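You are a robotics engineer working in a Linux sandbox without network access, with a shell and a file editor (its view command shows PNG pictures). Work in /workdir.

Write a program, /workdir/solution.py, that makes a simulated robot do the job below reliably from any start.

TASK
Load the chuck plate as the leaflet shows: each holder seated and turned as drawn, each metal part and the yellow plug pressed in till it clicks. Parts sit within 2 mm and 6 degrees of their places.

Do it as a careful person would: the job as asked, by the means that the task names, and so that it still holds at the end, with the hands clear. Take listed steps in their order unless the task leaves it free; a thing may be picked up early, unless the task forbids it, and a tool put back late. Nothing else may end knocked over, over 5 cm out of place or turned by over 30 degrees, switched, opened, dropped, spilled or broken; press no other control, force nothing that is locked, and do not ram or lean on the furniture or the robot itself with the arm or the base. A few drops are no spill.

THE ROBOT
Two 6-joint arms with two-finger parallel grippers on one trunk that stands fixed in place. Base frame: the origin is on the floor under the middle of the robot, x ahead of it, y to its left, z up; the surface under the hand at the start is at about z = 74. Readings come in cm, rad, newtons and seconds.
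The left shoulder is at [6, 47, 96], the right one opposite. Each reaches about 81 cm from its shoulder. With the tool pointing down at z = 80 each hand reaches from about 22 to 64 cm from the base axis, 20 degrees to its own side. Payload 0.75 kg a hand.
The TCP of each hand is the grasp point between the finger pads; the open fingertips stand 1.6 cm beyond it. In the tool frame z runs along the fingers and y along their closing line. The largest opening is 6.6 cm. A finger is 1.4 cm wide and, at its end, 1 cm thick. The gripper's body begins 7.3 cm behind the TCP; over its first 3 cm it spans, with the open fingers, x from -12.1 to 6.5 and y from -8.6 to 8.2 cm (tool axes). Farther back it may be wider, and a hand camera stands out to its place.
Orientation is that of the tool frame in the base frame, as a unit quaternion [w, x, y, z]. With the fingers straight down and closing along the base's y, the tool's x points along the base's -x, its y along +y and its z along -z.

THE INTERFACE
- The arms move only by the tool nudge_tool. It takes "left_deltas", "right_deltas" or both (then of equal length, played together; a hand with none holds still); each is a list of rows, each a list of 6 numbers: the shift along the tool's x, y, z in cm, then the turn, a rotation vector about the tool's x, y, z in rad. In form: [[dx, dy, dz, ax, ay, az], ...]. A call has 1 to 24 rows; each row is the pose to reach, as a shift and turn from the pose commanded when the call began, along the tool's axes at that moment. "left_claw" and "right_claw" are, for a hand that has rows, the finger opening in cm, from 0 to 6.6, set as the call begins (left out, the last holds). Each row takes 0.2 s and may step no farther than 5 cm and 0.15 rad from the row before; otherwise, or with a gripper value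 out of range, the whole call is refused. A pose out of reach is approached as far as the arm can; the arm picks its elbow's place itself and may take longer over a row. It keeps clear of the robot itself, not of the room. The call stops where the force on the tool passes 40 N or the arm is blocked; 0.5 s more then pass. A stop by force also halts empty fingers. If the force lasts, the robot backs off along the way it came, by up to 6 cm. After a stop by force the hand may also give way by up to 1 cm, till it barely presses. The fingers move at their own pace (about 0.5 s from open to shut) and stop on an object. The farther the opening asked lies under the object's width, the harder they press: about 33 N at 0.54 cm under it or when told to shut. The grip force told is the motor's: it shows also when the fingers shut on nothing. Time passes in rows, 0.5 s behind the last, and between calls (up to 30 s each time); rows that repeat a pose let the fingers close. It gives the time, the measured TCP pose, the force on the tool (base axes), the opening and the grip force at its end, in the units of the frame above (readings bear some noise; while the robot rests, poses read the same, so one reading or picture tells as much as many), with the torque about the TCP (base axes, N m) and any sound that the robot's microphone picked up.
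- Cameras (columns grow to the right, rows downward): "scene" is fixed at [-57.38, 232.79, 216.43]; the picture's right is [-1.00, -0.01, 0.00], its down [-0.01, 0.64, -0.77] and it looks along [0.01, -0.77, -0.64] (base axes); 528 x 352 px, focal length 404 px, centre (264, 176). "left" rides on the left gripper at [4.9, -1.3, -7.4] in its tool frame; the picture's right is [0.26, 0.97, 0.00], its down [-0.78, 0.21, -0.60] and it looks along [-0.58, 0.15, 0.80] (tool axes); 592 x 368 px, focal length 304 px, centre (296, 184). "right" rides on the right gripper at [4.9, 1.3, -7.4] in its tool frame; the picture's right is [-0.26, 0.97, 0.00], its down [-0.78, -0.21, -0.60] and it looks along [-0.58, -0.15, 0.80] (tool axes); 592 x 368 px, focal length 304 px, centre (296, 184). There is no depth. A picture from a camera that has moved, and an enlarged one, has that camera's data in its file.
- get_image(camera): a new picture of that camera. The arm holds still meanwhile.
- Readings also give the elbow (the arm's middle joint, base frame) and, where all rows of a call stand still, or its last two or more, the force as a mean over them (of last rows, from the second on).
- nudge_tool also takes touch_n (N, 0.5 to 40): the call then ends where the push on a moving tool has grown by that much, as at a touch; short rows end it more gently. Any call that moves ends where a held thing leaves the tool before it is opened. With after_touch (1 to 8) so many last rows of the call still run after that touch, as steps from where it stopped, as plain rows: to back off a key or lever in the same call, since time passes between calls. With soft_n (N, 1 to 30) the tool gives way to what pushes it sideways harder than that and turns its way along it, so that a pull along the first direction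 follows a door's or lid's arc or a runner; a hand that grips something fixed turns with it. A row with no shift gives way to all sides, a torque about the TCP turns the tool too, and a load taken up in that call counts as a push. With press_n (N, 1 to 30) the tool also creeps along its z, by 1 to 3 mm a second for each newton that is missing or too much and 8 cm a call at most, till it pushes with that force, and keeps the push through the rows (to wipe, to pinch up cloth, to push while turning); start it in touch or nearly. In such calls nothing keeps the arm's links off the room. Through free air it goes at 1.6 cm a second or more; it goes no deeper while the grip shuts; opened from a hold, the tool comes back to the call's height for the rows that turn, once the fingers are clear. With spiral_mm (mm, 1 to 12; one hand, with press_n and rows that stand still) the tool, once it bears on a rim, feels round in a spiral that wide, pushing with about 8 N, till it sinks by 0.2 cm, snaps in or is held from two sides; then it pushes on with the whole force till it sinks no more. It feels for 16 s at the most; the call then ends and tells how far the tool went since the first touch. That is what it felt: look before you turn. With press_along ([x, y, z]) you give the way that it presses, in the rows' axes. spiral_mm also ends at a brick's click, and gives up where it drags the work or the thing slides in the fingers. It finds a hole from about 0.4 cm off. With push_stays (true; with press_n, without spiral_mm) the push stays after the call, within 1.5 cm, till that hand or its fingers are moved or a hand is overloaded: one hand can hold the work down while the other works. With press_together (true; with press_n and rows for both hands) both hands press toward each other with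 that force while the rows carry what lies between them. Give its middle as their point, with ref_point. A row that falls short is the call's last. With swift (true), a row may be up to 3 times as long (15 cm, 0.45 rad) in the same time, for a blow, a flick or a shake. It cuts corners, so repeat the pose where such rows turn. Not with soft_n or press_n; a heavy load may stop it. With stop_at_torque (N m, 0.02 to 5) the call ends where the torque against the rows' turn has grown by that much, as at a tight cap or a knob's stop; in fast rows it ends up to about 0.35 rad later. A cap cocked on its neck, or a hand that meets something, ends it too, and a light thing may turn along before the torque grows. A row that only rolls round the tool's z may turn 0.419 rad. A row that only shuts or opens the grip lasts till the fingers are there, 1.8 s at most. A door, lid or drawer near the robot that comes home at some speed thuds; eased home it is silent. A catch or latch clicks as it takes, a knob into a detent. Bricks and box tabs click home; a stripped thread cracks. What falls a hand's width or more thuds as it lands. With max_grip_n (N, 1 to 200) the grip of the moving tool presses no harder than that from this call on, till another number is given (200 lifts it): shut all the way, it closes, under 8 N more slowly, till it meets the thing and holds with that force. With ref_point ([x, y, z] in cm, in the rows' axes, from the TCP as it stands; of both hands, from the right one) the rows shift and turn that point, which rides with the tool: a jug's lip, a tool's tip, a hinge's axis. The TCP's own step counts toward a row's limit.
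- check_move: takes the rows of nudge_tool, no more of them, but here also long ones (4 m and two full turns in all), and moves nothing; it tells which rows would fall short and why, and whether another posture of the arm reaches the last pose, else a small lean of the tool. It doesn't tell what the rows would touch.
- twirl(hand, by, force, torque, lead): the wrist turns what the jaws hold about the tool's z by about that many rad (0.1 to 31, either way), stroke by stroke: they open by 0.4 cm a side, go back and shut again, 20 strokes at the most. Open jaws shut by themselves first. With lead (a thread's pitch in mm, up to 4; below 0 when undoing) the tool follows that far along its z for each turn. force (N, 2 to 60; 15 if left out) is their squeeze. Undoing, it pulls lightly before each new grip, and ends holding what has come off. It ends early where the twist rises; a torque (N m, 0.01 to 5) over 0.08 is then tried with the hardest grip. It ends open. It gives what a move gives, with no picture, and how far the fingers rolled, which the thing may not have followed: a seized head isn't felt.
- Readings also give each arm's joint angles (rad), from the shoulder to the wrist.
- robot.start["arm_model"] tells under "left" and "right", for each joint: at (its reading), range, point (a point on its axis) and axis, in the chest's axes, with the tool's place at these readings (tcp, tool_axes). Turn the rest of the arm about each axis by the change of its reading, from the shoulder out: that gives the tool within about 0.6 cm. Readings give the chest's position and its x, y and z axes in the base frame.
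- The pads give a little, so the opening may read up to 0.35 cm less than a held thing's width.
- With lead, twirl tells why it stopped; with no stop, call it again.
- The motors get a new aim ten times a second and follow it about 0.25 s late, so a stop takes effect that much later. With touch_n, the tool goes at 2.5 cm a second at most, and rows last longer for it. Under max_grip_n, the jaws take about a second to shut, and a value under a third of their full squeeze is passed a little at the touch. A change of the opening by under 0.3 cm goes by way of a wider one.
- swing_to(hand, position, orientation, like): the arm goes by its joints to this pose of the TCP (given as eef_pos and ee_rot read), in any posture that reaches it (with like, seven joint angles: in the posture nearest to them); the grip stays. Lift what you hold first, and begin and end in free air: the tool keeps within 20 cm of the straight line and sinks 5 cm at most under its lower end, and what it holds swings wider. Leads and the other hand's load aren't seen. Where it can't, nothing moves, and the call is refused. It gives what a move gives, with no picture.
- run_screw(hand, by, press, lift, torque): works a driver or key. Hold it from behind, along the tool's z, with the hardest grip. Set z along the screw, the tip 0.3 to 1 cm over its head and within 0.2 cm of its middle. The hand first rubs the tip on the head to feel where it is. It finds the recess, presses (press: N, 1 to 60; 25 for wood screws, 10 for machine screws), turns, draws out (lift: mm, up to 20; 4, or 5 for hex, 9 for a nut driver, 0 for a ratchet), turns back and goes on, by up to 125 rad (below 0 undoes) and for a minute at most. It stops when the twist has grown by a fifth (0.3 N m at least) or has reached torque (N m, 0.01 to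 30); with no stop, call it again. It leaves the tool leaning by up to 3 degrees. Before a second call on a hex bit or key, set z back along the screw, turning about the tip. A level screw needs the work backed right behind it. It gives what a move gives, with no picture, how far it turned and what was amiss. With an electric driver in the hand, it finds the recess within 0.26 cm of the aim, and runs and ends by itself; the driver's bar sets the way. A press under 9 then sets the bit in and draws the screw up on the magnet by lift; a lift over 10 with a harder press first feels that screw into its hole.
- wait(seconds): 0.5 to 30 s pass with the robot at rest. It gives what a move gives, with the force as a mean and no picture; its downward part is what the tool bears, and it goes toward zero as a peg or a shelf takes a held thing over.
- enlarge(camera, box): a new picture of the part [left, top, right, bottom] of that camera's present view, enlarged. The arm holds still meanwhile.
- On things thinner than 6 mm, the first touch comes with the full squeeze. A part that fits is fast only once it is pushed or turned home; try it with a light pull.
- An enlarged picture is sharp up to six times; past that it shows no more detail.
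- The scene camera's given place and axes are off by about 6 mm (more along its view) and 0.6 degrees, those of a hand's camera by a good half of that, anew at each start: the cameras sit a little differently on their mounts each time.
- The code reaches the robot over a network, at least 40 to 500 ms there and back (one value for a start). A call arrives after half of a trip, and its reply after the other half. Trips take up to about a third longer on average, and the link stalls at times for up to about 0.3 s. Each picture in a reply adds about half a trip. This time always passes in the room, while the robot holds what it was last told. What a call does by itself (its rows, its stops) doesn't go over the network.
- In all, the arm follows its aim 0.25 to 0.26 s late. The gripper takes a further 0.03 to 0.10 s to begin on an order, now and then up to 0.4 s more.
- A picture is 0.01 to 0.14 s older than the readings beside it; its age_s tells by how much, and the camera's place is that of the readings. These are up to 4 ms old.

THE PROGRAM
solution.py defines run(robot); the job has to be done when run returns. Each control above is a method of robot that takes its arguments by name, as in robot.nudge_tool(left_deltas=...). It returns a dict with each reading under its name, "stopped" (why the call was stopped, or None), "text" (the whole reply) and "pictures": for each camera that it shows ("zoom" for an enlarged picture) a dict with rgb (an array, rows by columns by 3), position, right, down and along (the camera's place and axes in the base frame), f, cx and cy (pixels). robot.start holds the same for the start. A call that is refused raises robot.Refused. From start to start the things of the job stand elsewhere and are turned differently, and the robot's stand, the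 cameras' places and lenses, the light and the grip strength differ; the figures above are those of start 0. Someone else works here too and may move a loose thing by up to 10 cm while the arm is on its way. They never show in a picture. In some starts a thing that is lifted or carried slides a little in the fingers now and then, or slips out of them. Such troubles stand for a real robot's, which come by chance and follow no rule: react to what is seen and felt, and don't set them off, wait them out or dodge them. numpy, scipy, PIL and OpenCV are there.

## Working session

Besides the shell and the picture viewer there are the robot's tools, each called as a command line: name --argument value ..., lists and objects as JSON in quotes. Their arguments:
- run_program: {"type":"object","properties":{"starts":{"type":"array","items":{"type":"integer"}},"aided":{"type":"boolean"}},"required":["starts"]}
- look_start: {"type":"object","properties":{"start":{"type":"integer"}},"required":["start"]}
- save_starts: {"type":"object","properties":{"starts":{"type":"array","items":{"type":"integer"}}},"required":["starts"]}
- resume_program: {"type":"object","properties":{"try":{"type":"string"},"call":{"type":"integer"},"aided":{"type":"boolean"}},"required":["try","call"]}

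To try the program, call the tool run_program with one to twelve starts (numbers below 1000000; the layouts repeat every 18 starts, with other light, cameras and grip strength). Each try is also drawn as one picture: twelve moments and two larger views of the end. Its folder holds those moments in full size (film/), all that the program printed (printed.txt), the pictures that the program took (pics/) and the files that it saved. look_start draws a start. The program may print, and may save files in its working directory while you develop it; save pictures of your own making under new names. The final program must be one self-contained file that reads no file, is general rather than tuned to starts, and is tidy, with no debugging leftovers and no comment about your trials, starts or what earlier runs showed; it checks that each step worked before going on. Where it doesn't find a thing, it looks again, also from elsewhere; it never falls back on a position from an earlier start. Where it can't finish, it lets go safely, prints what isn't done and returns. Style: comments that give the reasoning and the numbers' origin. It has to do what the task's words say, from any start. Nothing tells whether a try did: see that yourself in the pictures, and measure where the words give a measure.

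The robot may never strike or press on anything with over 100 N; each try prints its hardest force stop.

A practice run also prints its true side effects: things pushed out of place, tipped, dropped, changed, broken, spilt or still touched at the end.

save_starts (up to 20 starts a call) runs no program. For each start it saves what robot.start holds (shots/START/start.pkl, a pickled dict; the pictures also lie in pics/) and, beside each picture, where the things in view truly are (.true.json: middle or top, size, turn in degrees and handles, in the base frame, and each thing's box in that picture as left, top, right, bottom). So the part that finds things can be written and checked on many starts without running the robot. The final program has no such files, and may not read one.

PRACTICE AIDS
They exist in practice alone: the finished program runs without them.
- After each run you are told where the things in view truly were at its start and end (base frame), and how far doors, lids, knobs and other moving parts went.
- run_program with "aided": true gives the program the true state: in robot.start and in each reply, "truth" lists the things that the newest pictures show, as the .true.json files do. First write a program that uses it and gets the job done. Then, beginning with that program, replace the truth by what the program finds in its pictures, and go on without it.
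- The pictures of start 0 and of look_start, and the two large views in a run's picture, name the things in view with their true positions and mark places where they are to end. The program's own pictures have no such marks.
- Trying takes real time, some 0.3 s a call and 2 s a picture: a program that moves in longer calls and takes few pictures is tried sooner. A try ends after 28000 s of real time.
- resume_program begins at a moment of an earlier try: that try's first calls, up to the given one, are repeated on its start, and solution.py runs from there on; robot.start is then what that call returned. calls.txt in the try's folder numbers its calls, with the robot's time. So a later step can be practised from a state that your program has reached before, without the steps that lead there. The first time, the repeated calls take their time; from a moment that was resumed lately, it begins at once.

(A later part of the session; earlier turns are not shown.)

```bash
cd /workdir && cat src/f_cell.py
```

```text
# ----------------------------------------------------------------------------------------------
# The cell: what stands where, moves that keep clear of it, and pictures tied to the board.
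# ----------------------------------------------------------------------------------------------

# In the base frame: the trunk; and what is kept out of until it has been looked at, namely the
# layer in which the tallest thing could stand and the back of the table, where leaflets stand.
TRUNK = Solids([box((-20, 17), 62, (0, 97))])
UNSEEN_LAYER = Solids([box(200, 200, (70, BOARD_HEIGHT + 11))])
UNSEEN_BACK = Solids([box((64, 200), 200, (70, BOARD_HEIGHT + 27))])
# In the board's frame: the part of the table that is searched, and the rest, which stays unseen.
FIELD_X, FIELD_Y = (-12, 37), (-50, 42)
# The table is bare for 12 cm to either side of the board; things are put down well within that.
SAFE_X, SAFE_Y = (BOARD_X[0] + 1, 45), (BOARD_Y[0] - 7, BOARD_Y[1] + 7)
UNSEEN_SIDE = Solids([box(200, (-200, FIELD_Y[0] - 2), (-5, 8)),
                      box((20, 200), (-200, FIELD_Y[0] - 2), (-5, 27))])
PARKED = np.array([0, -0.35, 1.85, 0, 1.6, 0])     # the hand high and close to its own shoulder
# With a load and a straighter elbow than this, the joints' friction reads as 40 N and stops it.
LEAST_BEND = 0.58


def shoulder_spared(path):
    """The path with the pads in much the same places, but a shoulder that never rises."""
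    def pads(q):
        return drawn_back(links(q)[6], -PAD)[:, :3, 3] / 100

    places, path = pads(path), path.copy()
    path[:, 1] = np.maximum.accumulate(path[:, 1])
    for _ in range(4):
        slopes = jacobians(path)[2] * (np.arange(6) != 1)[:, None]
        damped = inverse(slopes.swapaxes(1, 2) @ slopes + 0.05 ** 2 * np.eye(3))
        path += (slopes @ damped @ (places - pads(path))[..., None])[..., 0]
    return path[path[:, 2] > min(LEAST_BEND, path[1, 2] - 0.01, path[0, 2] - 0.03)]


def eased(count):
    return (1 - np.cos(np.arange(1, count + 1) * np.pi / count)) / 2


class Cell:
    def __init__(self, robot):
        self.robot = robot
        self.arms = [Arm(robot, side) for side in ('left', 'right')]
        self.board = Body(board_shape(), pose())
        self.leaflet = None
        self.things = []
        self.surveyed = False
        self.lost_at = None                         # where a missing thing is to be sought first
        self.handled = None                         # the kind of thing that was gripped last
        self.clicked = set()                        # the kinds heard to click since their last lift
        self.lookouts = itertools.cycle(zip(self.arms * 2, (10, -10, 18, -25)))     # arm, and y

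    def other(self, arm):
        return self.arms[arm is self.arms[0]]

    def carrier(self, thing):
        return next((arm for arm in self.arms if arm.load is thing), None)

    def lose(self, thing, why):
        """Strikes a thing off the list, so that it will be sought anew."""
        self.things.remove(thing)
        self.lost_at, self.surveyed = thing.pose[:3, 3], False
        return Stuck(f'the {thing.kind.name} {why}')

    def listen(self, reply):
        """A catch may take at any time, even as a part slips into its slot or is gripped there."""
        if 'snap' in reply['text'] or 'click' in reply['text']:
            self.clicked.add(self.handled)
        return reply

    def standing(self, but=()):
        """The bodies on the table."""
        held = [arm.load for arm in self.arms]
        return [body for body in [self.board, self.leaflet] + self.things
                if body is not None and body not in but and body not in held]

    def obstacles(self, arm, but=(), with_other_arm=True):
        found = [(TABLE, pose()), (TRUNK, arm.base)] + screens_of(self.standing(but))
        found += [(UNSEEN_SIDE, pose()) if self.surveyed else (UNSEEN_LAYER, arm.base)]
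        found += [(UNSEEN_BACK, arm.base)] * (self.leaflet is None)
        other = self.other(arm)
        if with_other_arm:
            found += other.parts()
            if other.load:
                found.append((other.load.shape.solids, other.tool @ other.in_hand))
        return found

    def room(self, arm, postures):
        """How clear the arm and its load are of everything, in each of the postures."""
        points = list(arm.skin(postures, arm.opening))
        if arm.load:
            points.append(carry(arm.tool_at(postures) @ arm.in_hand, arm.load.kind.skin))
        return gaps(np.concatenate(points, -2), self.obstacles(arm))

    # -- moving --------------------------------------------------------------------------------

    def follow(self, arm, path, pace, rest=0, **options):
        """Runs along a dense path of postures, by `pace` cm a row at most.

        Each call eases in and out.  Near full stretch the force reading makes much of the joints'
        friction, so that shoulder and elbow have to go slowly there, or the robot would stop.
        """
        tools = arm.tool_at(path)
        steps, turns = step_between(tools[:-1], tools[1:]), np.abs(np.diff(path, axis=0))
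        rows = np.max([norm(steps[:, :3]), 30 * norm(steps[:, 3:]), 20 * turns.max(1),
                       42 * turns[:, 1:3].max(1) / path[1:, 2]], 0) / pace
        # With little torque to spare, the shoulder rises by about 0.1 rad a second at most.
        rows = np.maximum(rows, -75 * np.diff(path[:, 1]) * (burden(path[1:], arm.weight) > 0.88))
        rows = np.r_[0, np.cumsum(rows + 1e-6)]
        calls = int(rows[-1] / (13 - rest)) + 1
        for call in range(calls):
            # Easing makes the middle rows pi/2 times as long as the mean.
            at = (call + eased(int(np.pi / 2 * rows[-1] / calls) + 2)) * rows[-1] / calls
            postures = np.column_stack([np.interp(at, rows, angles) for angles in path.T])
            reply = self.listen(arm.nudge(postures, rest * (call == calls - 1), **options))
            # Held things stop the fingers; without one they get to the opening asked for.
            if arm.load and arm.opening < arm.gripped - SQUEEZE + 0.1:
                thing, arm.load = arm.load, None
                thing.pose = arm.tool @ arm.in_hand
                raise self.lose(thing, 'slipped out of the fingers')
            sagging = options.get('push') is None and (arm.tool_at(arm.aim) - arm.tool)[2, 3] > 3
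            if sagging and burden(arm.posture, arm.weight) > 0.92:
                arm.strength = max(arm.strength - 0.02, 0.9)
            if sagging or reply['stopped']:
                raise Stopped(f'the {arm.side} arm: {reply["stopped"] or "it did not rise"}')

    def waypoints(self, arm, start, goal):
        """The start, the goal, and postures through which a way between them may lead."""
        # Leaning back at the shoulder lifts the hand at any reach; the wrist keeps its aim.
        lifts = np.outer([0.05, 0.1, 0.16, 0.25, 0.4, 0.6], [0, -1, 0, 0, 1, 0])
        points = [posture + lifts for posture in np.linspace(start, goal, 4)]
        # A load that is too much for the shoulder is raised by the elbow or by a roll of the
        # forearm, and then folded in under or beside the forearm till the shoulder can take it.
        if burden(start, arm.weight) > arm.strength:
            folds = start + grid([0], [0], [-0.3, -0.15, 0, 0.2, 0.4], [-1.4, -0.7, 0, 0.7, 1.4],
                                 [0, 0.5, 1, 2], [0])
            points += [folds, folds - [0, 0.35, 0, 0, 0, 0]]
        low, high = arm.errors[arm.OFFSET] + [JOINTS_LOW, JOINTS_HIGH]
        low[2] = LEAST_BEND
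        low, high = np.min([low, start, goal], 0), np.max([high, start, goal], 0)
        return np.vstack([start, goal, np.unique(np.vstack(points).clip(low, high), axis=0)])

    def route(self, arm, goal):
        """The legs of the shortest way that is clear and asks no more of the shoulder than it can
        give.  Each leg is tested only once it is part of the best way so far.
        """
        nodes = self.waypoints(arm, arm.posture, goal)
        ends, rooms = arm.tool_at(nodes[:2])[:, :3, 3], self.room(arm, nodes[:2])

        def drop(postures):
            if not arm.load:
                return np.zeros(len(postures))
            return carry(arm.tool_at(postures) @ arm.in_hand, arm.load.shape.corners)[..., 2].min(1)

        def hazard(postures):
            # In flight the arm may be 2 cm off its way; near the ends it is slow and true.
            away = norm(arm.tool_at(postures)[:, None, :3, 3] - ends)
            needed = np.minimum(2.5, (rooms - 0.3 * np.abs(rooms) + 0.2 * away).min(1) - 0.1)
            short = (needed - self.room(arm, postures)).clip(0)
            # A load is carried no higher than it must be, or it would bounce far if it slipped.
            high = (drop(postures) - drop(nodes[:2]).max()).clip(0)
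            return np.where(short < 0.3 + 0.6 * needed.clip(0), 15 * short + 0.2 * high, np.inf)

        def overload(postures):
            excess = (burden(postures, arm.weight) - arm.strength).clip(0)
            return np.where(excess < 0.04, 200 * excess, np.inf)

        def leg(a, b):
            return np.linspace(nodes[a], nodes[b], 2 + int(12 * lengths[a, b]))

        steps = nodes - nodes[:, None]
        lengths, rising = norm(steps * [3, 3, 2.5, 1, 1, 0.8]), steps[..., 1] < -0.01
        tight, heavy = hazard(nodes), overload(nodes)
        costs = (1 + lengths + np.maximum.outer(tight, tight)
                 + np.where(rising, np.maximum.outer(heavy, heavy), 0))
        tested = set()
        while len(tested) < 500:
            (_, cost, *_), before = dijkstra(costs, indices=0, return_predecessors=True)
            if np.isinf(cost):
                break
            way = [(before[1], 1)]
            while way[0][0] != 0:
                way.insert(0, (before[way[0][0]], way[0][0]))
            if tested.issuperset(way):
                return [leg(a, b) for a, b in way]
            for a, b in set(way) - tested:
                costs[a, b] = (1 + lengths[a, b] + hazard(leg(a, b)).max()
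                               + (overload(leg(a, b)).max() if rising[a, b] else 0))
                tested.add((a, b))
        raise Stuck(f'no clear way for the {arm.side} arm')

    def travel(self, arm, goal, **options):
        """Goes to a posture; after a stop it tries again more slowly."""
        if np.isnan(goal).any():
            raise Stuck(f'out of the {arm.side} arm\'s reach')
        for pace in (3.0 if arm.load else 4.0, 1.5, 0.8):
            if np.abs(goal - arm.posture).max() < 0.03 and not options:
                return
            try:
                for leg in self.route(arm, goal):
                    self.follow(arm, leg, pace, **options)
                return
            except Stopped as stop:
                trouble = stop
        raise trouble

    def glide(self, arm, *targets, pace=0.8, **options):
        """Moves the tool along straight lines.  In touch, they go on from the last one's aim."""
        start = arm.posture if options.get('push') is None else arm.aim
        corners = [arm.tool_at(start), *targets]
        tools = np.vstack([stepped(a, np.outer(np.linspace(0, 1, 12), step_between(a, b)))
                           for a, b in zip(corners, corners[1:])])
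        path = arm.posture_for(tools)
        if np.isnan(path).any() or np.abs(np.diff(path, axis=0)).max() > 0.5:
            raise Stuck(f'out of the {arm.side} arm\'s reach')
        if options.get('push') is None and burden(start, arm.weight) > arm.strength:
            path = shoulder_spared(path)
        self.follow(arm, path, pace, **options)

    # -- looking -------------------------------------------------------------------------------

    def shoot(self, arm):
        picture = self.listen(self.robot.get_image(camera=arm.side))['pictures'][arm.side]
        return Shot(arm, picture, self.other(arm))

    def enlarge(self, arm, shot, points):
        """Adds an enlargement that holds the points, unless it would gain little."""
        whole = shot.pictures[0]
        pixels = np.clip(whole.project(carry(inverse(shot.pose), points)), 0, whole.size)
        share = max((np.ptp(pixels, axis=0) + 16) / whole.size)
        if share < 0.75:
            size = whole.size * max(share, 1 / 5)
            corner = np.clip((pixels.min(0) + pixels.max(0) - size) / 2, 0, whole.size - size)
            frame = np.r_[corner, corner + size].round().tolist()
            reply = self.robot.enlarge(camera=arm.side, box=frame)
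            shot.pictures.append(Picture(reply['pictures']['zoom']))

    def camera_merit(self, shot, count=160):
        """A function that rates poses of the camera by the board's edges; None if few show."""
        shape = self.board.shape
        some = shot.edges(self.board, screens_of(self.standing([self.board])))
        if len(some) < 30:
            return None
        some = RANDOM.choice(some, count, p=shape.lengths[some] / shape.lengths[some].sum())
        edge_map, expected = functools.cache(shot.edge_map), shot.pose

        def merit(cameras, tolerance):
            boards = expected @ inverse(cameras)
            return shot.evidence(edge_map(tolerance), carry(boards, shape.points[some]),
                                 shape.tangents[some] @ boards[:, :3, :3].swapaxes(1, 2),
                                 np.zeros((1, 3))).mean((1, 2))

        return merit

    def locate(self, shot, least=25):
        """Finds where a shot's camera truly was, if at least so many cm of the board's edges show.

        A right fit finds 0.75 to 1 of the edges in sight, and 0.6 where unknown things hide some.
        """
        expected, prior = shot.pose, shot.covariance
        screens, best = screens_of(self.standing([self.board])), (0, expected, prior, None)
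        # Beyond the fit's reach of 5 pixels it takes a search, which may need a second go.
        sure = np.trace(prior[3:, 3:]) < (0.8 * DEG) ** 2
        for widening, enough in ((0, 0.6) if sure else (2, 0.8), (2, 0.6), (12, 0.6)):
            shot.pose = expected
            if widening:
                merit = self.camera_merit(shot)
                if merit is None:
                    break
                shot.pose = home_in(merit, expected, widening * prior)
            fit([shot], [self.board], {shot: prior * (1 + widening)}, screens)
            share = self.board.found / self.board.seen
            if share > max(best[0], 0.6) and self.board.found > least:
                best = share, shot.pose, shot.covariance, shot.measured
            if best[0] > enough:
                break
        share, shot.pose, shot.covariance, shot.measured = best
        return share > 0

    def teach(self, arm, shot):
        # The shapes' own small errors set a floor under what one picture can tell.
        arm.learn(shot.pose, shot.measured + doubt(0.03, 0.06))
        shot.covariance = shot.covariance + doubt(0.01, 0.02)
        if not self.other(arm).taught:
            self.other(arm).guess = arm.base

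    def refit(self, body, shots, spread, widenings=(4, 25)):
        """Draws a body onto its edges near where it was last seen; tells whether they are there.

        Where the fit is right, 0.7 to 1 of the edges in sight are found.
        """
        before, search, best = body.pose, Search(shots, self.standing([body])), (0.6, None)
        for widening in (0, *widenings):
            if widening:
                body.pose = home_in(search.merit(body.shape, before), before, widening * spread)
            fit(shots, [body], {body: spread * max(widening, 1)}, search.screens)
            # A wider search has to do clearly better, since it has more chances of a false match.
            share = body.found / body.seen - 0.05 * bool(widening)
            if share > best[0] and body.found > (12 if widening else 6):
                best = share, body.pose
            if best[0] > 0.75:
                break
        body.pose = before if best[1] is None else best[1]
        return best[1] is not None

    def find_load(self, arm, shot):
        """Finds anew how the load sits in the hand."""
        load, pads = arm.load, drawn_back(shot.pose @ inverse(arm.eye), -PAD)
        # Between flat pads a thing can slide and swivel, but hardly move in any other way.
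        spread = doubt([0.2, 0.1, 0.2], [0.8, 2.5, 0.8], pads[:3, :3])
        swivels = pads @ pose(axes=about(EY, np.arange(-90, 91, 6) * DEG)) @ inverse(pads)
        load.pose = shot.pose @ arm.held
        if not self.refit(load, [shot], spread):
            search, guesses = Search([shot], self.standing()), swivels @ load.pose
            load.pose = max(guesses, key=lambda T: search.merit(load.shape, T)(T[None], 5)[0])
            if not self.refit(load, [shot], spread):
                return False
        arm.held = inverse(shot.pose) @ load.pose
        return True

    def look(self, arm, focus=None):
        """A shot whose camera is tied to the board."""
        shot = self.shoot(arm)
        if focus is not None:
            self.enlarge(arm, shot, focus)
        if arm.load:
            shot.saw_load = self.find_load(arm, shot)
            shot.fingers.append((arm.load.shape.solids, arm.held))
        if self.locate(shot):
            self.teach(arm, shot)
        if arm.load:
            arm.load.pose = shot.pose @ arm.held
        return shot

    def viewpoint(self, arm, points, distances, earlier, steepness=(45, 88)):
        """A clear posture from which the camera sees most of the points, and from another side
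        than the earlier shots did; or None.
        """
        count, lens = 6000, Picture(self.robot.start['pictures'][arm.side])
        aims = points[RANDOM.integers(len(points), size=count)] / 2 + points.mean(0) / 2
        sights = about(EZ, RANDOM.uniform(-np.pi, np.pi, count)) @ about(
            EY, np.pi / 2 + RANDOM.uniform(*steepness, count) * DEG)
        # The aim lies in the upper half of the picture, which the fingers leave free.
        axes = (sights @ about(EZ, RANDOM.uniform(-np.pi, np.pi, count))
                @ about(EX, -RANDOM.uniform(5, 22, count) * DEG))
        cameras = pose(aims - sights[:, :, 2] * RANDOM.uniform(*distances, (count, 1)), axes)
        postures = arm.posture_for(cameras @ inverse(arm.eye))
        usable = (arm.leeway(postures) > 0.1) & (postures[:, 2] > 0.65)
        cameras, postures = cameras[usable], postures[usable]

        seen = carry(inverse(cameras), points)
        fingers = [(FINGER_SOLIDS, inverse(arm.eye) @ T) for T in finger_frames(arm.opening)]
        free = first_met(np.zeros(3), seen.reshape(-1, 3), fingers, 0.3).reshape(seen.shape[:2])
        worth = lens.holds(lens.project(seen), 15) & (seen[..., 2] > 5) & (free >= 1)
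        worth = worth * np.minimum(1, np.mean(distances) / norm(seen)) ** 2
        screens = screens_of(self.standing())
        for shot in earlier:
            eye = shot.pose[:3, 3]
            saw = shot.covers(points, screens, 15) & (norm(points - eye) < 1.3 * max(distances))
            likeness = (unit(cameras[:, None, :3, 3] - points) * unit(eye - points)).sum(-1)
            worth = worth * np.where(saw, 0.6 * np.minimum(np.arccos(likeness.clip(-1, 1)), 1), 1)
        thrift = 1 / (1 + 0.08 * norm(postures - arm.posture))
        screens += self.other(arm).parts()
        best = 0, None
        for k in np.argsort(-worth.sum(1) * thrift)[:400]:
            if worth[k].sum() * thrift[k] <= 1.03 * best[0]:
                break
            merit = thrift[k] * worth[k] @ (first_met(cameras[k, :3, 3], points, screens) >= 1)
            if merit > best[0] and self.room(arm, postures[k]) > 2.5:
                best = merit, postures[k]
        return best[1]

    # -- the first looks -----------------------------------------------------------------------

    def forget(self):
        """Drops all that has been learnt and found, except for what stands in the chucks."""
        for arm in self.arms:
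            arm.unlearn()
        self.leaflet, self.surveyed, self.lost_at = None, False, None
        self.things = [thing for thing in self.things for top in CHUCKS.values()
                       if norm((thing.pose[:3, 3] - top)[:2]) < 2]

    def board_guesses(self, shot):
        """The likeliest poses of the board, out of one at every cm and every 3 degrees.  The
        tolerance of 5 pixels takes up these steps and the camera's tilt.
        """
        shape, shifts = self.board.shape, grid(range(25, 56), range(-35, 36), [0])
        some = shape.showing(np.array([-3.0, 0, 45]))
        some = RANDOM.choice(some, 200, p=shape.lengths[some] / shape.lengths[some].sum())
        guesses, edge_map = [], shot.edge_map(5)
        for axes in about(EZ, np.arange(0, 360, 3) * DEG):
            merits = shot.evidence(edge_map, shape.points[some] @ axes.T,
                                   shape.tangents[some] @ axes.T, shifts).mean(0)
            guesses.append((merits.max(), pose(shifts[merits.argmax()], axes)))
        return [guess for _, guess in sorted(guesses, key=lambda pair: -pair[0])[:4]]

    def count_chucks(self, shot):
        """A view that is a chuck or two off fits most edges too.  So the camera is tried at each
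        such place and left at the best; tells what share of the edges is found from there.
        """
        def share(camera):
            shot.pose = camera
            fit([shot], [self.board], {shot: doubt(0.3, 0.5)}, screens_of(self.things))
            return self.board.found / max(self.board.seen, 200)     # a glimpse cannot win

        return share(max(pose(np.outer(np.arange(-2, 3), PITCH * EY)) @ shot.pose, key=share))

    def find_board(self):
        """Begins afresh: looks down on the table from several places until the board is found."""
        # A right fit finds over 0.8 unless the picture is blurred, so the bar falls with each look.
        for enough, (arm, y) in zip(np.linspace(0.8, 0.6, 6), self.lookouts):
            self.travel(self.other(arm), PARKED)
            # From 35 cm over the table, the picture is wider than the board is long.
            tool = arm.base @ pose([27, y, BOARD_HEIGHT + 35], about(EY, np.pi + 5 * DEG))
            self.travel(arm, arm.posture_for(tool))
            self.forget()
            shot, base = self.shoot(arm), arm.guess
            shot.others = []                        # the other arm's place is not known yet
            for guess in self.board_guesses(shot):
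                arm.guess = inverse(guess) @ base
                shot.pose, shot.covariance = arm.camera()
                if self.locate(shot, least=150) and self.count_chucks(shot) > enough:
                    # The camera's place is read far better than its tilt, which misled the guess.
                    arm.guess = pose((shot.pose - arm.camera()[0])[:3, 3] * [1, 1, 0]) @ arm.guess
                    self.teach(arm, shot)
                    return shot
            arm.guess = base
        raise Stuck('the board with the chuck plate was not found')

    def survey(self, points, shots, arms, distances=(28, 42), **options):
        """Adds a shot for each of the arms listed, each to show most that is new of the points."""
        for arm in arms:
            self.travel(self.other(arm), PARKED)
            posture = self.viewpoint(arm, points, distances, shots, **options)
            if posture is not None:
                self.travel(arm, posture)
                shots.append(self.look(arm, points))

    def nearer_arm(self, place):
        return min(self.arms, key=lambda arm: norm(arm.mount()[:3, 3] - place))
```

```bash
cd /workdir && cp -r src tmp/src_bak10 && awk 'length > 100 {print FILENAME": "FNR": "length}' src/*.py; grep -n "def gaps" -A28 src/*.py; cat dev/log.py | head -80; cat dev/drop.py
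```

```text
src/b_shapes.py:95:    def gaps(self, columns, within):
src/b_shapes.py-96-        """Each point's distance from the solids (a lower bound; below 0 inside), up to `within`."""
src/b_shapes.py-97-        gaps = np.full(columns.shape[1], within, np.float32)
src/b_shapes.py-98-        for planes, low, high in zip(self.planes, self.low, self.high):
src/b_shapes.py-99-            some = inside(columns, low - within, high + within)
src/b_shapes.py-100-            heights = planes[:, :3] @ columns[:, some] + planes[:, 3:]
src/b_shapes.py-101-            gaps[some] = np.minimum(gaps[some], heights.max(0))
src/b_shapes.py-102-        return gaps
src/b_shapes.py-103-
src/b_shapes.py-104-
src/b_shapes.py-105-class Shape:
src/b_shapes.py-106-    """The edges that a thing shows in a picture, and the solids that hide what lies behind it.
src/b_shapes.py-107-
src/b_shapes.py-108-    Each edge point keeps its direction and the normals of the two faces that meet there.  An
src/b_shapes.py-109-    edge between two facets of a round body shows only as the body's outline.
src/b_shapes.py-110-    """
src/b_shapes.py-111-
src/b_shapes.py-112-    def __init__(self, spacing):
src/b_shapes.py-113-        self.spacing = spacing
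src/b_shapes.py-114-        self.rows, self.pieces, self.sketches = [], [], {}
src/b_shapes.py-115-
src/b_shapes.py-116-    def edge(self, a, b, one, other, piece=-1):
src/b_shapes.py-117-        length = norm(b - a)
src/b_shapes.py-118-        count = max(1, round(min(length / self.spacing, 12 + length / 0.8)))
src/b_shapes.py-119-        for share in (np.arange(count) + 0.5) / count:
src/b_shapes.py-120-            self.rows.append(np.r_[a + share * (b - a), (b - a) / length, one, other,
src/b_shapes.py-121-                                   length / count, piece])
src/b_shapes.py-122-
src/b_shapes.py-123-    def mark(self, loop, normal):
--
src/e_search.py:22:def gaps(points, obstacles, within=3.0):
src/e_search.py-23-    """The least distance of each set of points from the obstacles, which are solids with poses."""
src/e_search.py-24-    columns = np.ascontiguousarray(points.reshape(-1, 3).T, np.float32)
src/e_search.py-25-    least = np.full(columns.shape[1], within, np.float32)
src/e_search.py-26-    for solids, T in obstacles:
src/e_search.py-27-        bounds, back = carry(T, solids.bounds), inverse(T).astype(np.float32)
src/e_search.py-28-        some = inside(columns, bounds.min(0) - within, bounds.max(0) + within)
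src/e_search.py-29-        if len(some):
src/e_search.py-30-            local = back[:3, :3] @ columns[:, some] + back[:3, 3:]
src/e_search.py-31-            least[some] = np.minimum(least[some], solids.gaps(local, within))
src/e_search.py-32-    return least.reshape(points.shape[:-1]).min(-1)
src/e_search.py-33-
src/e_search.py-34-
src/e_search.py-35-class Search:
src/e_search.py-36-    """Looks among those edges in the shots that the known bodies do not account for."""
src/e_search.py-37-
src/e_search.py-38-    def __init__(self, shots, known):
src/e_search.py-39-        self.shots, self.known, self.screens, self.maps = shots, known, screens_of(known), {}
src/e_search.py-40-
src/e_search.py-41-    def know(self, body):
src/e_search.py-42-        self.known = self.known + [body]
src/e_search.py-43-        self.screens = screens_of(self.known)
src/e_search.py-44-        for key in self.maps:
src/e_search.py-45-            self.erase([body], *key)
src/e_search.py-46-
src/e_search.py-47-    def edge_map(self, shot, tolerance):
src/e_search.py-48-        if (shot, tolerance) not in self.maps:
src/e_search.py-49-            self.maps[shot, tolerance] = shot.edge_map(tolerance)
src/e_search.py-50-            self.erase(self.known, shot, tolerance)


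import pickle, time, os
LOG=[]; FLOG=open('trace.txt','w',buffering=1); ST=dict(site=None,shot=None)
np.set_printoptions(precision=2,suppress=True,linewidth=200)
def fmt(a):
    if isinstance(a,np.ndarray) and a.shape==(6,): return '[%.2f %.2f %.2f|%.1f %.1f %.1f]'%(*a[:3],*(a[3:]/DEG))
    if isinstance(a,(float,np.floating)): return '%.2f'%a
    return str(a)
def NOTE(*a): print('#%d'%len(LOG),*map(fmt,a),file=FLOG)
class Tap:
    """wraps the robot, logging everything"""
    def __init__(s,robot,start=None): s.r=robot; s.start=start or robot.start; s.Refused=robot.Refused
    def __getattr__(s,name):
        f=getattr(s.r,name)
        def g(**k):
            r=f(**k); LOG.append(name); s.last=r
            if name=='nudge_tool':
                other=[l for l in r['text'].split('\n') if not l.startswith(('left_','right_','chest','clock','left joints','right joints','stops so far'))]
                if other: NOTE('  TEXT',' '.join(other)[:400])
            return r
        return g
def SAW(tag,shot,bodies):
    for n,p in enumerate(shot.pictures):
        im=np.ascontiguousarray((255*(p.rgb[:,:,::-1]/255.)**0.8).astype(np.uint8)); keep=shot.fingers; shot.fingers=keep[:2]
        for b,c in zip(bodies,itertools.cycle([(0,0,255),(0,255,0),(255,0,255),(255,255,0),(0,255,255),(255,128,0)])):
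            some=shot.edges(b,screens_of([o for o in bodies if o is not b]))
            for u,v in p.project(carry(inverse(shot.pose)@b.pose,b.shape.points[some])):
                if 0<=u<im.shape[1]-1 and 0<=v<im.shape[0]-1: im[int(v+.5),int(u+.5)]=c
        shot.fingers=keep; cv2.imwrite('v%03d_%s%d.jpg'%(len(LOG),tag,n),cv2.rotate(im,cv2.ROTATE_180),[cv2.IMWRITE_JPEG_QUALITY,92])
def descr(p):
    th=p.thing; at=th.pose; out=[]
    for a,G,w,use,to,last in p.legs:
        l=[np.arccos(-(T@G)[2,2])/DEG for T in (at,to)]; q=[a.posture_for(T@G) for T in (at,to)]; b=[burden(x,th.kind.weight*(use!=DRAG)) for x in q]; at=to
        mk='' if use==REGULAR else ' %s%s'%(['','MK','DRAG','HELD'][int(use)],drawn_back(G,-PAD)[:3,3].round(1))
        out.append('%s%.1f%s %.0f>%.0f b%.2f>%.2f e%.2f>%.2f@%.0f,%.0f%s'%(a.side[0],w,mk,*l,*b,q[0][2],q[1][2],*to[:2,3],'' if last else 'U' if to[2,2]>.9 else 'L'))
    return '%s %.1f [%s]'%(th.kind.name[-4:],p.cost,'; '.join(out))
def PLANNED(p): NOTE('PLAN',descr(p))
def CHECKPOINT(job):
    NOTE('CHECKPOINT','cpu %.0f'%time.process_time()); cell=job.cell; ix=lambda b:None if b is None else cell.things.index(b); G=GOALS
    pickle.dump(dict(start=cell.robot.start,calls=len(LOG),arms=[({k:v for k,v in a.__dict__.items() if k not in('robot','load')},ix(a.load)) for a in cell.arms],leaflet=cell.leaflet and cell.leaflet.pose,things=[(b.kind.name,b.pose) for b in cell.things],reached=[G.index(k) for k in job.reached],banned=[(cell.arms.index(a),T) for a,T in job.banned]),open(f'cp_{len(LOG)}.pkl','wb'))
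def restore(robot,path):
    D=pickle.load(open(path,'rb')); job=Job(Tap(robot,D['start'])); cell=job.cell; KN={k.name:k for k in KINDS}; LOG.extend([None]*D['calls'])
    cell.things=[Body(KN[n].shape,p,KN[n]) for n,p in D['things']]; cell.leaflet=Body(leaflet_shape(),D['leaflet']); cell.surveyed=True
    for a,(d,l) in zip(cell.arms,D['arms']): a.__dict__.update(d); a.load=None if l is None else cell.things[l]
    job.reached={GOALS[k] for k in D['reached']}; job.banned=[(cell.arms[k],T) for k,T in D.get('banned',[])]; job.note_fitted()
    return job
def wrap(cls,name):
    def deco(w):
        f=getattr(cls,name); setattr(cls,name,lambda *a,**k:w(f,*a,**k))
    return deco
@wrap(Arm,'nudge')
def _(f,arm,postures,rest=0,claw=None,push=None):
    r=f(arm,postures,rest,claw,push)
    NOTE('   mv',arm.side[0],len(postures),'t%.0f'%r['clock'],'q',arm.q[[1,2,4]],'off',step_between(arm.tool_at(arm.aim),arm.tool),'F',(about(EZ,-arm.q[0])@r[arm.side+'_contact_force']).round(0),'b%.2f'%burden(arm.q,arm.weight),'w',arm.opening,'' if push is None else push)
    return r
@wrap(Job,'carry_to')
def _(f,job,arm,*a,**k):
    f(job,arm,*a,**k)
    if 'push' in k: NOTE('sink','%.0f'%-k['push'][2],step_between(ST['site'],arm.tool@arm.in_hand))
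@wrap(Job,'place')
def _(f,job,arm,leg):
    ST['site']=leg.site; th=arm.load; r=f(job,arm,leg); NOTE('placed',r,step_between(leg.site,th.pose)); return r
@wrap(Job,'line_up')
def _(f,job,arm,leg,h):
    f(job,arm,leg,h); tip=pose(-arm.load.kind.foot*EZ); NOTE('hover err',step_between(raised(leg.site,h)@tip,arm.load.pose@tip))
@wrap(Job,'lower')
def _(f,job,arm,tool):
    f(job,arm,tool); NOTE('laid',(arm.tool-tool)[2,3])
@wrap(Job,'release')
def _(f,job,arm,th):
    f(job,arm,th); NOTE('RESTS',th.pose[:3,3],th.pose[2,:3])
@wrap(Job,'sight')
def _(f,job,arm,th):
    try: return f(job,arm,th)
    finally: SAW('sight',ST['shot'],job.cell.standing())
@wrap(Job,'carry_out')
def _(f,job,plan):
    PLANNED(plan); f(job,plan); CHECKPOINT(job)
@wrap(Job,'take_stock')


# practice only: lets go of each kind once, somewhere on a carry
DROP=dict(todo=set(KINDS),rng=None)
@wrap(Arm,'nudge')
def _(f,arm,postures,rest=0,claw=None,push=None):
    if DROP['rng'] is None: DROP['rng']=np.random.default_rng(int(abs(arm.q[0])*1e6)%100000+int(time.time())%1000)
    rng=DROP['rng']
    if arm.load and arm.load.kind in DROP['todo'] and push is None and claw is None and rng.random()<0.2:
        DROP['todo'].discard(arm.load.kind); k=int(rng.integers(len(postures)))
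        f(arm,postures[:k+1]); T=arm.tool@arm.in_hand; print('DROP',arm.load.kind.name,T[:3,3].round(1),T[:3,2].round(2))
        f(arm,postures[k:k+1],4,min(6.6,arm.gripped+1.6))
        return f(arm,postures[k:k+1],4,arm.gripped-SQUEEZE)
    return f(arm,postures,rest,claw,push)
```

```bash
cd /workdir && cat src/a_geom.py src/c_arm.py
```

```text
"""Loads the chuck plate as its leaflet shows.

The leaflet's steps: a holder into each of chucks 1, 2 and 4, that in chuck 2 across the others;
the slit block, the comb and the punch into these holders; the yellow plug into chuck 3.

The arms' readings are degrees off, while the parts have about a millimetre of play.  So the board
with the plate serves as the yardstick: in each picture of a hand's camera its edges tell where
the camera truly is, and a model of the arm's errors carries that over to the next moves.  The
loose things are found by their edges too, on the table as well as in the fingers.

The work goes in rounds: plan one thing's way from how all things now lie, look, grip, look, carry,
line up by sight, lower by feel, press till it clicks, let go, look.  A step that fails ends its
round, and the next one begins from what is then seen.  If the rounds lead no further, all is
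looked at afresh.
"""
import collections
import contextlib
import functools
import itertools

import cv2
import numpy as np
from scipy.sparse.csgraph import dijkstra
from scipy.spatial import ConvexHull
from scipy.spatial.distance import cdist
from scipy.spatial.transform import Rotation

# ----------------------------------------------------------------------------------------------
# Poses.  A pose is a 4 x 4 matrix, or a stack of them; lengths are in cm and angles in rad.
# ----------------------------------------------------------------------------------------------

EX, EY, EZ = np.eye(3)
DEG = np.pi / 180


def norm(v):
    return np.linalg.norm(v, axis=-1)


def unit(v):
    return v / np.maximum(norm(v), 1e-9)[..., None]


def turn(vector):
    vector = np.array(vector, float)
    return Rotation.from_rotvec(vector.reshape(-1, 3)).as_matrix().reshape(vector.shape + (3,))


def about(axis, angle):
    """Rodrigues' formula, for one axis and any number of angles."""
    cross, angle = np.cross(np.eye(3), axis), np.asarray(angle)[..., None, None]
    return np.eye(3) + np.sin(angle) * cross + (1 - np.cos(angle)) * (cross @ cross)


def turn_of(matrix):
    return Rotation.from_matrix(matrix.reshape(-1, 3, 3)).as_rotvec().reshape(matrix.shape[:-1])


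def pose(place=(0, 0, 0), axes=np.eye(3)):
    T = np.zeros(np.broadcast_shapes(np.shape(place)[:-1], axes.shape[:-2]) + (4, 4))
    T[..., :3, :3], T[..., :3, 3], T[..., 3, 3] = axes, place, 1
    return T


def inverse(T):
    return np.linalg.inv(T)


def carry(T, points):
    """Points of a frame as they lie in the outer one: one set for each pose of a stack."""
    return points @ np.swapaxes(T[..., :3, :3], -1, -2) + (
        T[..., None, :3, 3] if np.ndim(points) > 1 else T[..., :3, 3])


def stepped(T, step):
    """T shifted by step[:3] and turned about its own origin by step[3:], in the outer axes."""
    return pose(T[..., :3, 3] + step[..., :3], turn(step[..., 3:]) @ T[..., :3, :3])


def step_between(A, B):
    """The step for which stepped(A, step) is B."""
    return np.concatenate([B[..., :3, 3] - A[..., :3, 3],
                           turn_of(B[..., :3, :3] @ np.swapaxes(A[..., :3, :3], -1, -2))], -1)


def raised(T, height):
    return pose(np.multiply.outer(height, EZ)) @ T


def drawn_back(T, length):
    """A tool's pose, drawn back along its fingers."""
    return T @ pose(np.multiply.outer(length, -EZ))


def doubt(shift, degrees, axes=np.eye(3)):
    """The covariance of a step, from its standard deviations along and about the given axes."""
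    scale = np.kron(np.eye(2), axes) * np.r_[np.broadcast_to(shift, 3),
                                             np.broadcast_to(degrees, 3) * DEG]
    return scale @ scale.T


def grid(*spans):
    return np.array(list(itertools.product(*spans)), float)


def yaws(span=360, step=15):
    return about(EZ, np.arange(0, span, step) * DEG)


# ----------------------------------------------------------------------------------------------
# The arms.  Link lengths and joint ranges are those of robot.start["arm_model"]; the third of
# its seven joints is fixed and left out.  The wrist is kept bent one way, so that each pose has
# one posture and no move passes the straight wrist, where the forearm would spin.
# ----------------------------------------------------------------------------------------------

UPPER_ARM, FOREARM, HAND = np.array([5.96, 0, 30.0]), 30.0, 19.97
JOINT_AXES = np.array([EZ, EY, EY, EZ, EY, EZ])
# The ranges less a margin for the commands' lead, with elbow and wrist never quite stretched.
JOINTS_LOW = np.array([-2.0, -1.6, 0.42, -2.4, 0.17, -2.95])
JOINTS_HIGH = np.array([2.0, 1.18, 2.7, 2.4, 2.08, 2.95])
OPEN, SQUEEZE = 6.6, 0.8    # the fingers press their hardest from 0.54 cm under a thing's width
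BOARD_HEIGHT = 75.0         # the task's table height of 74, and the board's thickness


class Stuck(Exception):
    """A step could not be done as planned."""


class Stopped(Stuck):
    """A move ended before its last row."""


@contextlib.contextmanager
def reported(kind=Stuck):
    """Trouble of this kind ends the block and is printed, but goes no further."""
    try:
        yield
    except kind as trouble:
        print(trouble)


def links(q):
    """The frames of the six joints and of the tool, in the shoulder's frame."""
    frames, T = [], pose()
    for k, reach in enumerate((0 * EZ, 0 * EZ, UPPER_ARM, 0 * EZ, FOREARM * EZ, 0 * EZ)):
        T = T @ pose(reach, about(JOINT_AXES[k], q[..., k]))
        frames.append(T)
    return frames + [T @ pose(HAND * EZ)]


def joints_for(T):
    """The joint angles that put the tool at T in the shoulder's frame; NaN beyond its reach."""
    wrist = T[..., :3, 3] - HAND * T[..., :3, 2]
    upper, kink = norm(UPPER_ARM), np.arctan2(UPPER_ARM[0], UPPER_ARM[2])
    bend = (norm(wrist) ** 2 - upper ** 2 - FOREARM ** 2) / (2 * upper * FOREARM)
    elbow = np.arccos(np.clip(bend, -1, 1))
    swing = np.arctan2(wrist[..., 1], wrist[..., 0])
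    lean = (np.arctan2(norm(wrist[..., :2]), wrist[..., 2])
            - np.arctan2(FOREARM * np.sin(elbow), upper + FOREARM * np.cos(elbow)))
    M = about(EY, -lean - elbow) @ about(EZ, -swing) @ T[..., :3, :3]
    q = np.stack([swing, lean - kink, elbow + kink, np.arctan2(M[..., 1, 2], M[..., 0, 2]),
                  np.arccos(np.clip(M[..., 2, 2], -1, 1)),
                  np.arctan2(M[..., 2, 1], -M[..., 2, 0])], -1)
    return np.where(np.abs(bend)[..., None] <= 1, q, np.nan)


def jacobians(q):
    """How the elbow, the wrist and the pads move, in m for each rad of each joint."""
    frames = links(q)
    axes = np.stack([T[..., :3, :3] @ axis for T, axis in zip(frames, JOINT_AXES)], -2)
    origins = np.stack([T[..., :3, 3] for T in frames[:6]], -2)
    return [np.cross(axes, T[..., None, :3, 3] - origins) * (np.arange(6) < joints)[:, None] / 100
            for T, joints in ((frames[2], 2), (frames[4], 3), (drawn_back(frames[6], -PAD), 6))]


def levers(q):
    """The lever, in units of 50 cm, with which the hand's weight bears on each joint."""
    _, wrist, pads = jacobians(q)
    return -(0.43 * wrist + 0.57 * pads)[..., 2] / 0.5


def moments(q, force):
    """The moments on the joints, in N m, of the arm's own weight and of a force at the pads.

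    The arm weighs like 8 N at the elbow, 8 N at the wrist and 3.5 N at the pads.
    """
    elbow, wrist, pads = jacobians(q)
    return -(7.9 * elbow + 7.9 * wrist + 3.5 * pads)[..., 2], (pads @ force[..., None])[..., 0]


# Measured from how far the readings trail the commands.  The motors make up for only a part of
# the arm's own weight, and the shoulder's gear has so much friction under load that it cannot
# lift against more than STALL, though it holds and lowers much more.
STIFFNESS = np.array([260, 260, 230, 50, 42, 50])               # N m / rad
UNBALANCED = np.array([0, 0.72, 0.53, 0.55, 0.3, 0])            # share of the own weight
FRICTION = np.array([0.15, 0.3, 0.3, 0.14, 0.18, 0.16]) * DEG
FRICTION_SHARE = np.array([0, 0.36, 0.1, 0.05, 0.05, 0])        # of the moment on the joint
STALL = 11.5                                                    # N m


def burden(q, weight):
    """The moment on the shoulder, as a share of what it can lift."""
    return sum(moments(q, np.multiply.outer(weight, -EZ)))[..., 1] / STALL


def trail(q, force, ways):
    """How far each joint trails its command; `ways` tells, from -1 to 1, which way it moves."""
    own, outer = moments(q, force)
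    band = FRICTION + FRICTION_SHARE * np.abs(own + outer) / STIFFNESS
    return ways * band - (UNBALANCED * own + outer) / STIFFNESS


# The gripper in the tool's frame, as the task gives it and as the other hand's camera shows it.
# A finger's y counts from its pad.
FINGER = [np.vstack([box((-0.4, 0.7), (0, 0.3), (1.65, 1.65)), box((-0.8, 0.9), (0, 1), (0.6, 0.6)),
                     box((-2.1, 1.7), (0.4, 2.5), (-3, -3))]),
          np.vstack([box((-2.1, 1.7), (0.4, 2.5), (-3, -3)), box(2.8, (0.6, 2.6), (-4.4, -4.4)),
                     box(2.2, (0.6, 2.6), (-7.3, -7.3))])]
PALM = [box(3.0, 8.6, (-10.0, -7.3)), box((-12.1, -4), 2.8, (-14.0, -9.0)),
        box((3, 6.5), 2.6, (-9.6, -6.9)), box((-4.5, 3), 3.5, (-22.0, -10.0))]
FINGER_SOLIDS, PALM_SOLIDS = Solids(FINGER), Solids(PALM)
FOREARM_SOLIDS = Solids([box(3.5, 4.0, (-3.0, FOREARM + 3))])
FINGER_SKIN, FOREARM_SKIN = skin(FINGER, 0.7), skin(FOREARM_SOLIDS.corners, 4.0)
# The palm's front comes close over the tops of tall parts, so its points lie closer together.
PALM_SKIN = np.vstack([[point for point in skin(PALM, 0.85) if point[2] > -9.7],
                       [point for point in skin(PALM, 1.8) if point[2] <= -9.7]])


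def finger_frames(opening):
    """The second finger is the first one's mirror image."""
    return [np.diag([1.0, side, 1, 1]) @ pose(EY * opening / 2) for side in (1, -1)]


def read_pose(reply, side):
    w, x, y, z = reply[side + '_ee_rot']
    return pose(reply[side + '_eef_pos'], Rotation.from_quat([x, y, z, w]).as_matrix())


def camera_pose(picture):
    axes = np.c_[picture['right'], picture['down'], picture['along']]
    return pose(picture['position'], Rotation.from_matrix(axes).as_matrix())


class Arm:
    """One arm, and what has been learnt about where its readings are wrong.

    The tool truly lies millimetres and degrees from where it is read.  Each picture of the board
    tells where the camera truly is, and a Kalman filter puts that down to five causes, six
    numbers each: the shoulder's place against the board, an offset of each joint, its sag under
    the hand's weight, its play (which is forgotten as the joint moves on), and the camera's seat.
    """

    SHOULDER, OFFSET, SAG, PLAY, SEAT = (slice(6 * k, 6 * k + 6) for k in range(5))
    PLAY_SIZE = 0.15 * DEG

    def __init__(self, robot, side):
        start = robot.start
        self.robot, self.side = robot, side
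        self.shoulder = pose(np.add(start['chest position'], start['arm_model'][side]['point'][1]))
        self.seat = inverse(read_pose(start, side)) @ camera_pose(start['pictures'][side])
        self.load, self.held = None, None           # the thing held, and its pose before the camera
        self.gripped = OPEN                         # the width of what was gripped last
        self.q = None
        self.unlearn()
        self.note(start)
        self.rebase()

    def unlearn(self):
        self.guess = pose(-BOARD_HEIGHT * EZ)       # of the base frame's pose in the board's
        self.taught = False
        self.strength = 0.96                        # the burden that it is trusted to lift
        self.errors = np.zeros(30)
        # The task gives the errors' sizes: 2 to 6 degrees at the tool, 3.5 mm and 0.35 degrees at
        # the camera's seat.  Shoulder and elbow move the tool by millimetres, so they err less.
        self.spread = np.diag(np.r_[2, 2, 0.3, np.array([0.15, 0.15, 3, 1, 1, 1, 2, 2, 3]) * DEG,
                                    np.array([0, 1, 1, 3, 3, 0]) * DEG + 1e-4, [self.PLAY_SIZE] * 6,
                                    [0.3] * 3, [0.3 * DEG] * 3] ** 2)

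    def note(self, reply):
        self.opening = reply[self.side + '_gripper_width']
        q = joints_for(inverse(self.shoulder) @ read_pose(reply, self.side))
        if self.q is not None:
            self.forget_play(np.exp(-np.abs(q - self.q) / 0.3))
        self.q = q

    def rebase(self):
        """At the start and after a stop, the command is known only to lie near the reading."""
        self.wanted, self.push, self.command_doubt = self.q, np.zeros(3), 25.0
        self.command = links(self.q + 0.5 * trail(self.q, -self.weight * EZ, 0))[6]

    @property
    def weight(self):
        return self.load.kind.weight if self.load else 0.0

    def forget_play(self, kept):
        keep = np.ones(30)
        keep[self.PLAY] = kept
        self.errors = keep * self.errors
        self.spread *= np.outer(keep, keep)
        self.spread += np.diag(1 - keep ** 2) * self.PLAY_SIZE ** 2

    def mount(self, errors=None):
        """The shoulder's frame in the board's."""
        errors = self.errors if errors is None else errors
        return stepped(self.guess @ self.shoulder, errors[..., self.SHOULDER])

    @property
    def base(self):
        return self.mount() @ inverse(self.shoulder)

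    def joint_errors(self, q, errors):
        return errors[..., self.OFFSET] + errors[..., self.PLAY] + errors[..., self.SAG] * levers(q)

    @property
    def posture(self):
        """The true joint angles.  All planning is done in these."""
        return self.q + self.joint_errors(self.q, self.errors)

    @property
    def aim(self):
        """The posture that the arm was last told to take."""
        return self.wanted + self.joint_errors(self.wanted, self.errors)

    @property
    def tool(self):
        return self.tool_at(self.posture)

    @property
    def eye(self):
        """The camera's pose in the tool's frame."""
        return stepped(self.seat, self.errors[self.SEAT])

    @property
    def in_hand(self):
        return self.eye @ self.held

    def tool_at(self, posture):
        return self.mount() @ links(posture)[6]

    def posture_for(self, T):
        return joints_for(inverse(self.mount()) @ T)

    def leeway(self, postures):
        """How far, in rad, each posture is from the nearest limit; below 0 if it cannot be had."""
        read = postures - self.errors[self.OFFSET]
        return np.nan_to_num(np.minimum(read - JOINTS_LOW, JOINTS_HIGH - read).min(-1), nan=-1)

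    def camera_model(self):
        """The camera's pose, and how it changes with each of the errors."""
        errors = self.errors + np.vstack([np.zeros(30), 1e-4 * np.eye(30)])
        cameras = (self.mount(errors) @ links(self.q + self.joint_errors(self.q, errors))[6]
                   @ stepped(self.seat, errors[:, self.SEAT]))
        return cameras[0], step_between(cameras[0], cameras[1:]).T / 1e-4

    def camera(self):
        """Where the camera is expected, and the covariance of that."""
        camera, slope = self.camera_model()
        return camera, slope @ self.spread @ slope.T

    def learn(self, camera, covariance):
        before, self.taught = self.errors, True
        for _ in range(3):                  # degrees of error are too much for one linear step
            expected, slope = self.camera_model()
            gain = self.spread @ slope.T @ inverse(slope @ self.spread @ slope.T + covariance)
            self.errors = before + gain @ (step_between(expected, camera)
                                           + slope @ (self.errors - before))
        self.spread = self.spread - gain @ slope @ self.spread
        self.spread = (self.spread + self.spread.T) / 2

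    def fingers(self):
        return [(FINGER_SOLIDS, self.tool @ frame) for frame in finger_frames(self.opening)]

    def parts(self, posture=None):
        """The solids of the hand and the forearm, each with its pose."""
        frames = [self.mount() @ T for T in links(self.posture if posture is None else posture)]
        return [(PALM_SOLIDS, frames[6]), (FOREARM_SOLIDS, frames[2])] + [
            (FINGER_SOLIDS, frames[6] @ frame) for frame in finger_frames(self.opening)]

    def skin(self, postures, opening):
        """Points on the fingers, and on the rest of the arm, for each of the postures."""
        frames = [self.mount() @ T for T in links(postures)]
        fingers = np.vstack([carry(frame, FINGER_SKIN) for frame in finger_frames(opening)])
        return carry(frames[6], fingers), np.concatenate(
            [carry(frames[6], PALM_SKIN), carry(frames[2], FOREARM_SKIN)], -2)

    def nudge(self, postures, rest=0, claw=None, push=None):
        """Passes through the postures, one a row, and stands for `rest` rows at the end.

        Each command leads its joint by the sag and the friction to be expected, and by what it
        takes to exert `push` (in N; given, even as zero, whenever the hand may touch something).
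        Rows count from the last command, so that is kept track of; and after a free move, what
        the joints trail by beyond expectation corrects it.
        """
        wanted = postures - self.joint_errors(postures, self.errors)
        ways = [np.zeros(6)]
        for step in np.diff(np.vstack([self.q, wanted]), axis=0):
            ways.append(np.clip(ways[-1] + step / (0.08 * DEG), -1, 1))
        # The push changes gradually over the rows.
        before, self.push = self.push, np.zeros(3) if push is None else push
        pushes = np.linspace(before, self.push, len(wanted) + 1)[1:]
        force = -self.weight * EZ - pushes @ self.mount()[:3, :3]
        trails = trail(wanted, force, np.array(ways[1:]))
        rows = step_between(pose(), inverse(self.command) @ links(wanted + trails)[6])
        # A change of the lead can make the first step longer than a row may be.
        first = int(max(norm(rows[0, :3]) / 4.5, norm(rows[0, 3:]) / 0.14)) + 1
        rows = np.vstack([np.outer(np.arange(1, first) / first, rows[0]), rows, *rows[[-1] * rest]])
        order = {self.side + '_deltas': rows[:24].round(5).tolist()}
        if claw is not None:
            order[self.side + '_claw'] = float(claw)
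        try:
            reply = self.robot.nudge_tool(**order)
        except self.robot.Refused as refusal:
            raise Stuck(f'the {self.side} arm refused a move: {refusal}') from None
        self.note(reply)
        self.wanted, self.command = wanted[-1], self.command @ stepped(pose(), rows[:24][-1])
        surprise = step_between(self.command, links(self.q + trails[-1])[6])
        if reply['stopped']:
            self.rebase()
        elif push is None and norm(surprise[:3]) < 1.5 + self.command_doubt / 10:
            gain = self.command_doubt / (self.command_doubt + 1)
            self.command, self.command_doubt = stepped(self.command, gain * surprise), gain + 0.15
        elif push is None:                  # one large surprise may be a touch, but not a series
            self.command_doubt += 15
        return reply
```

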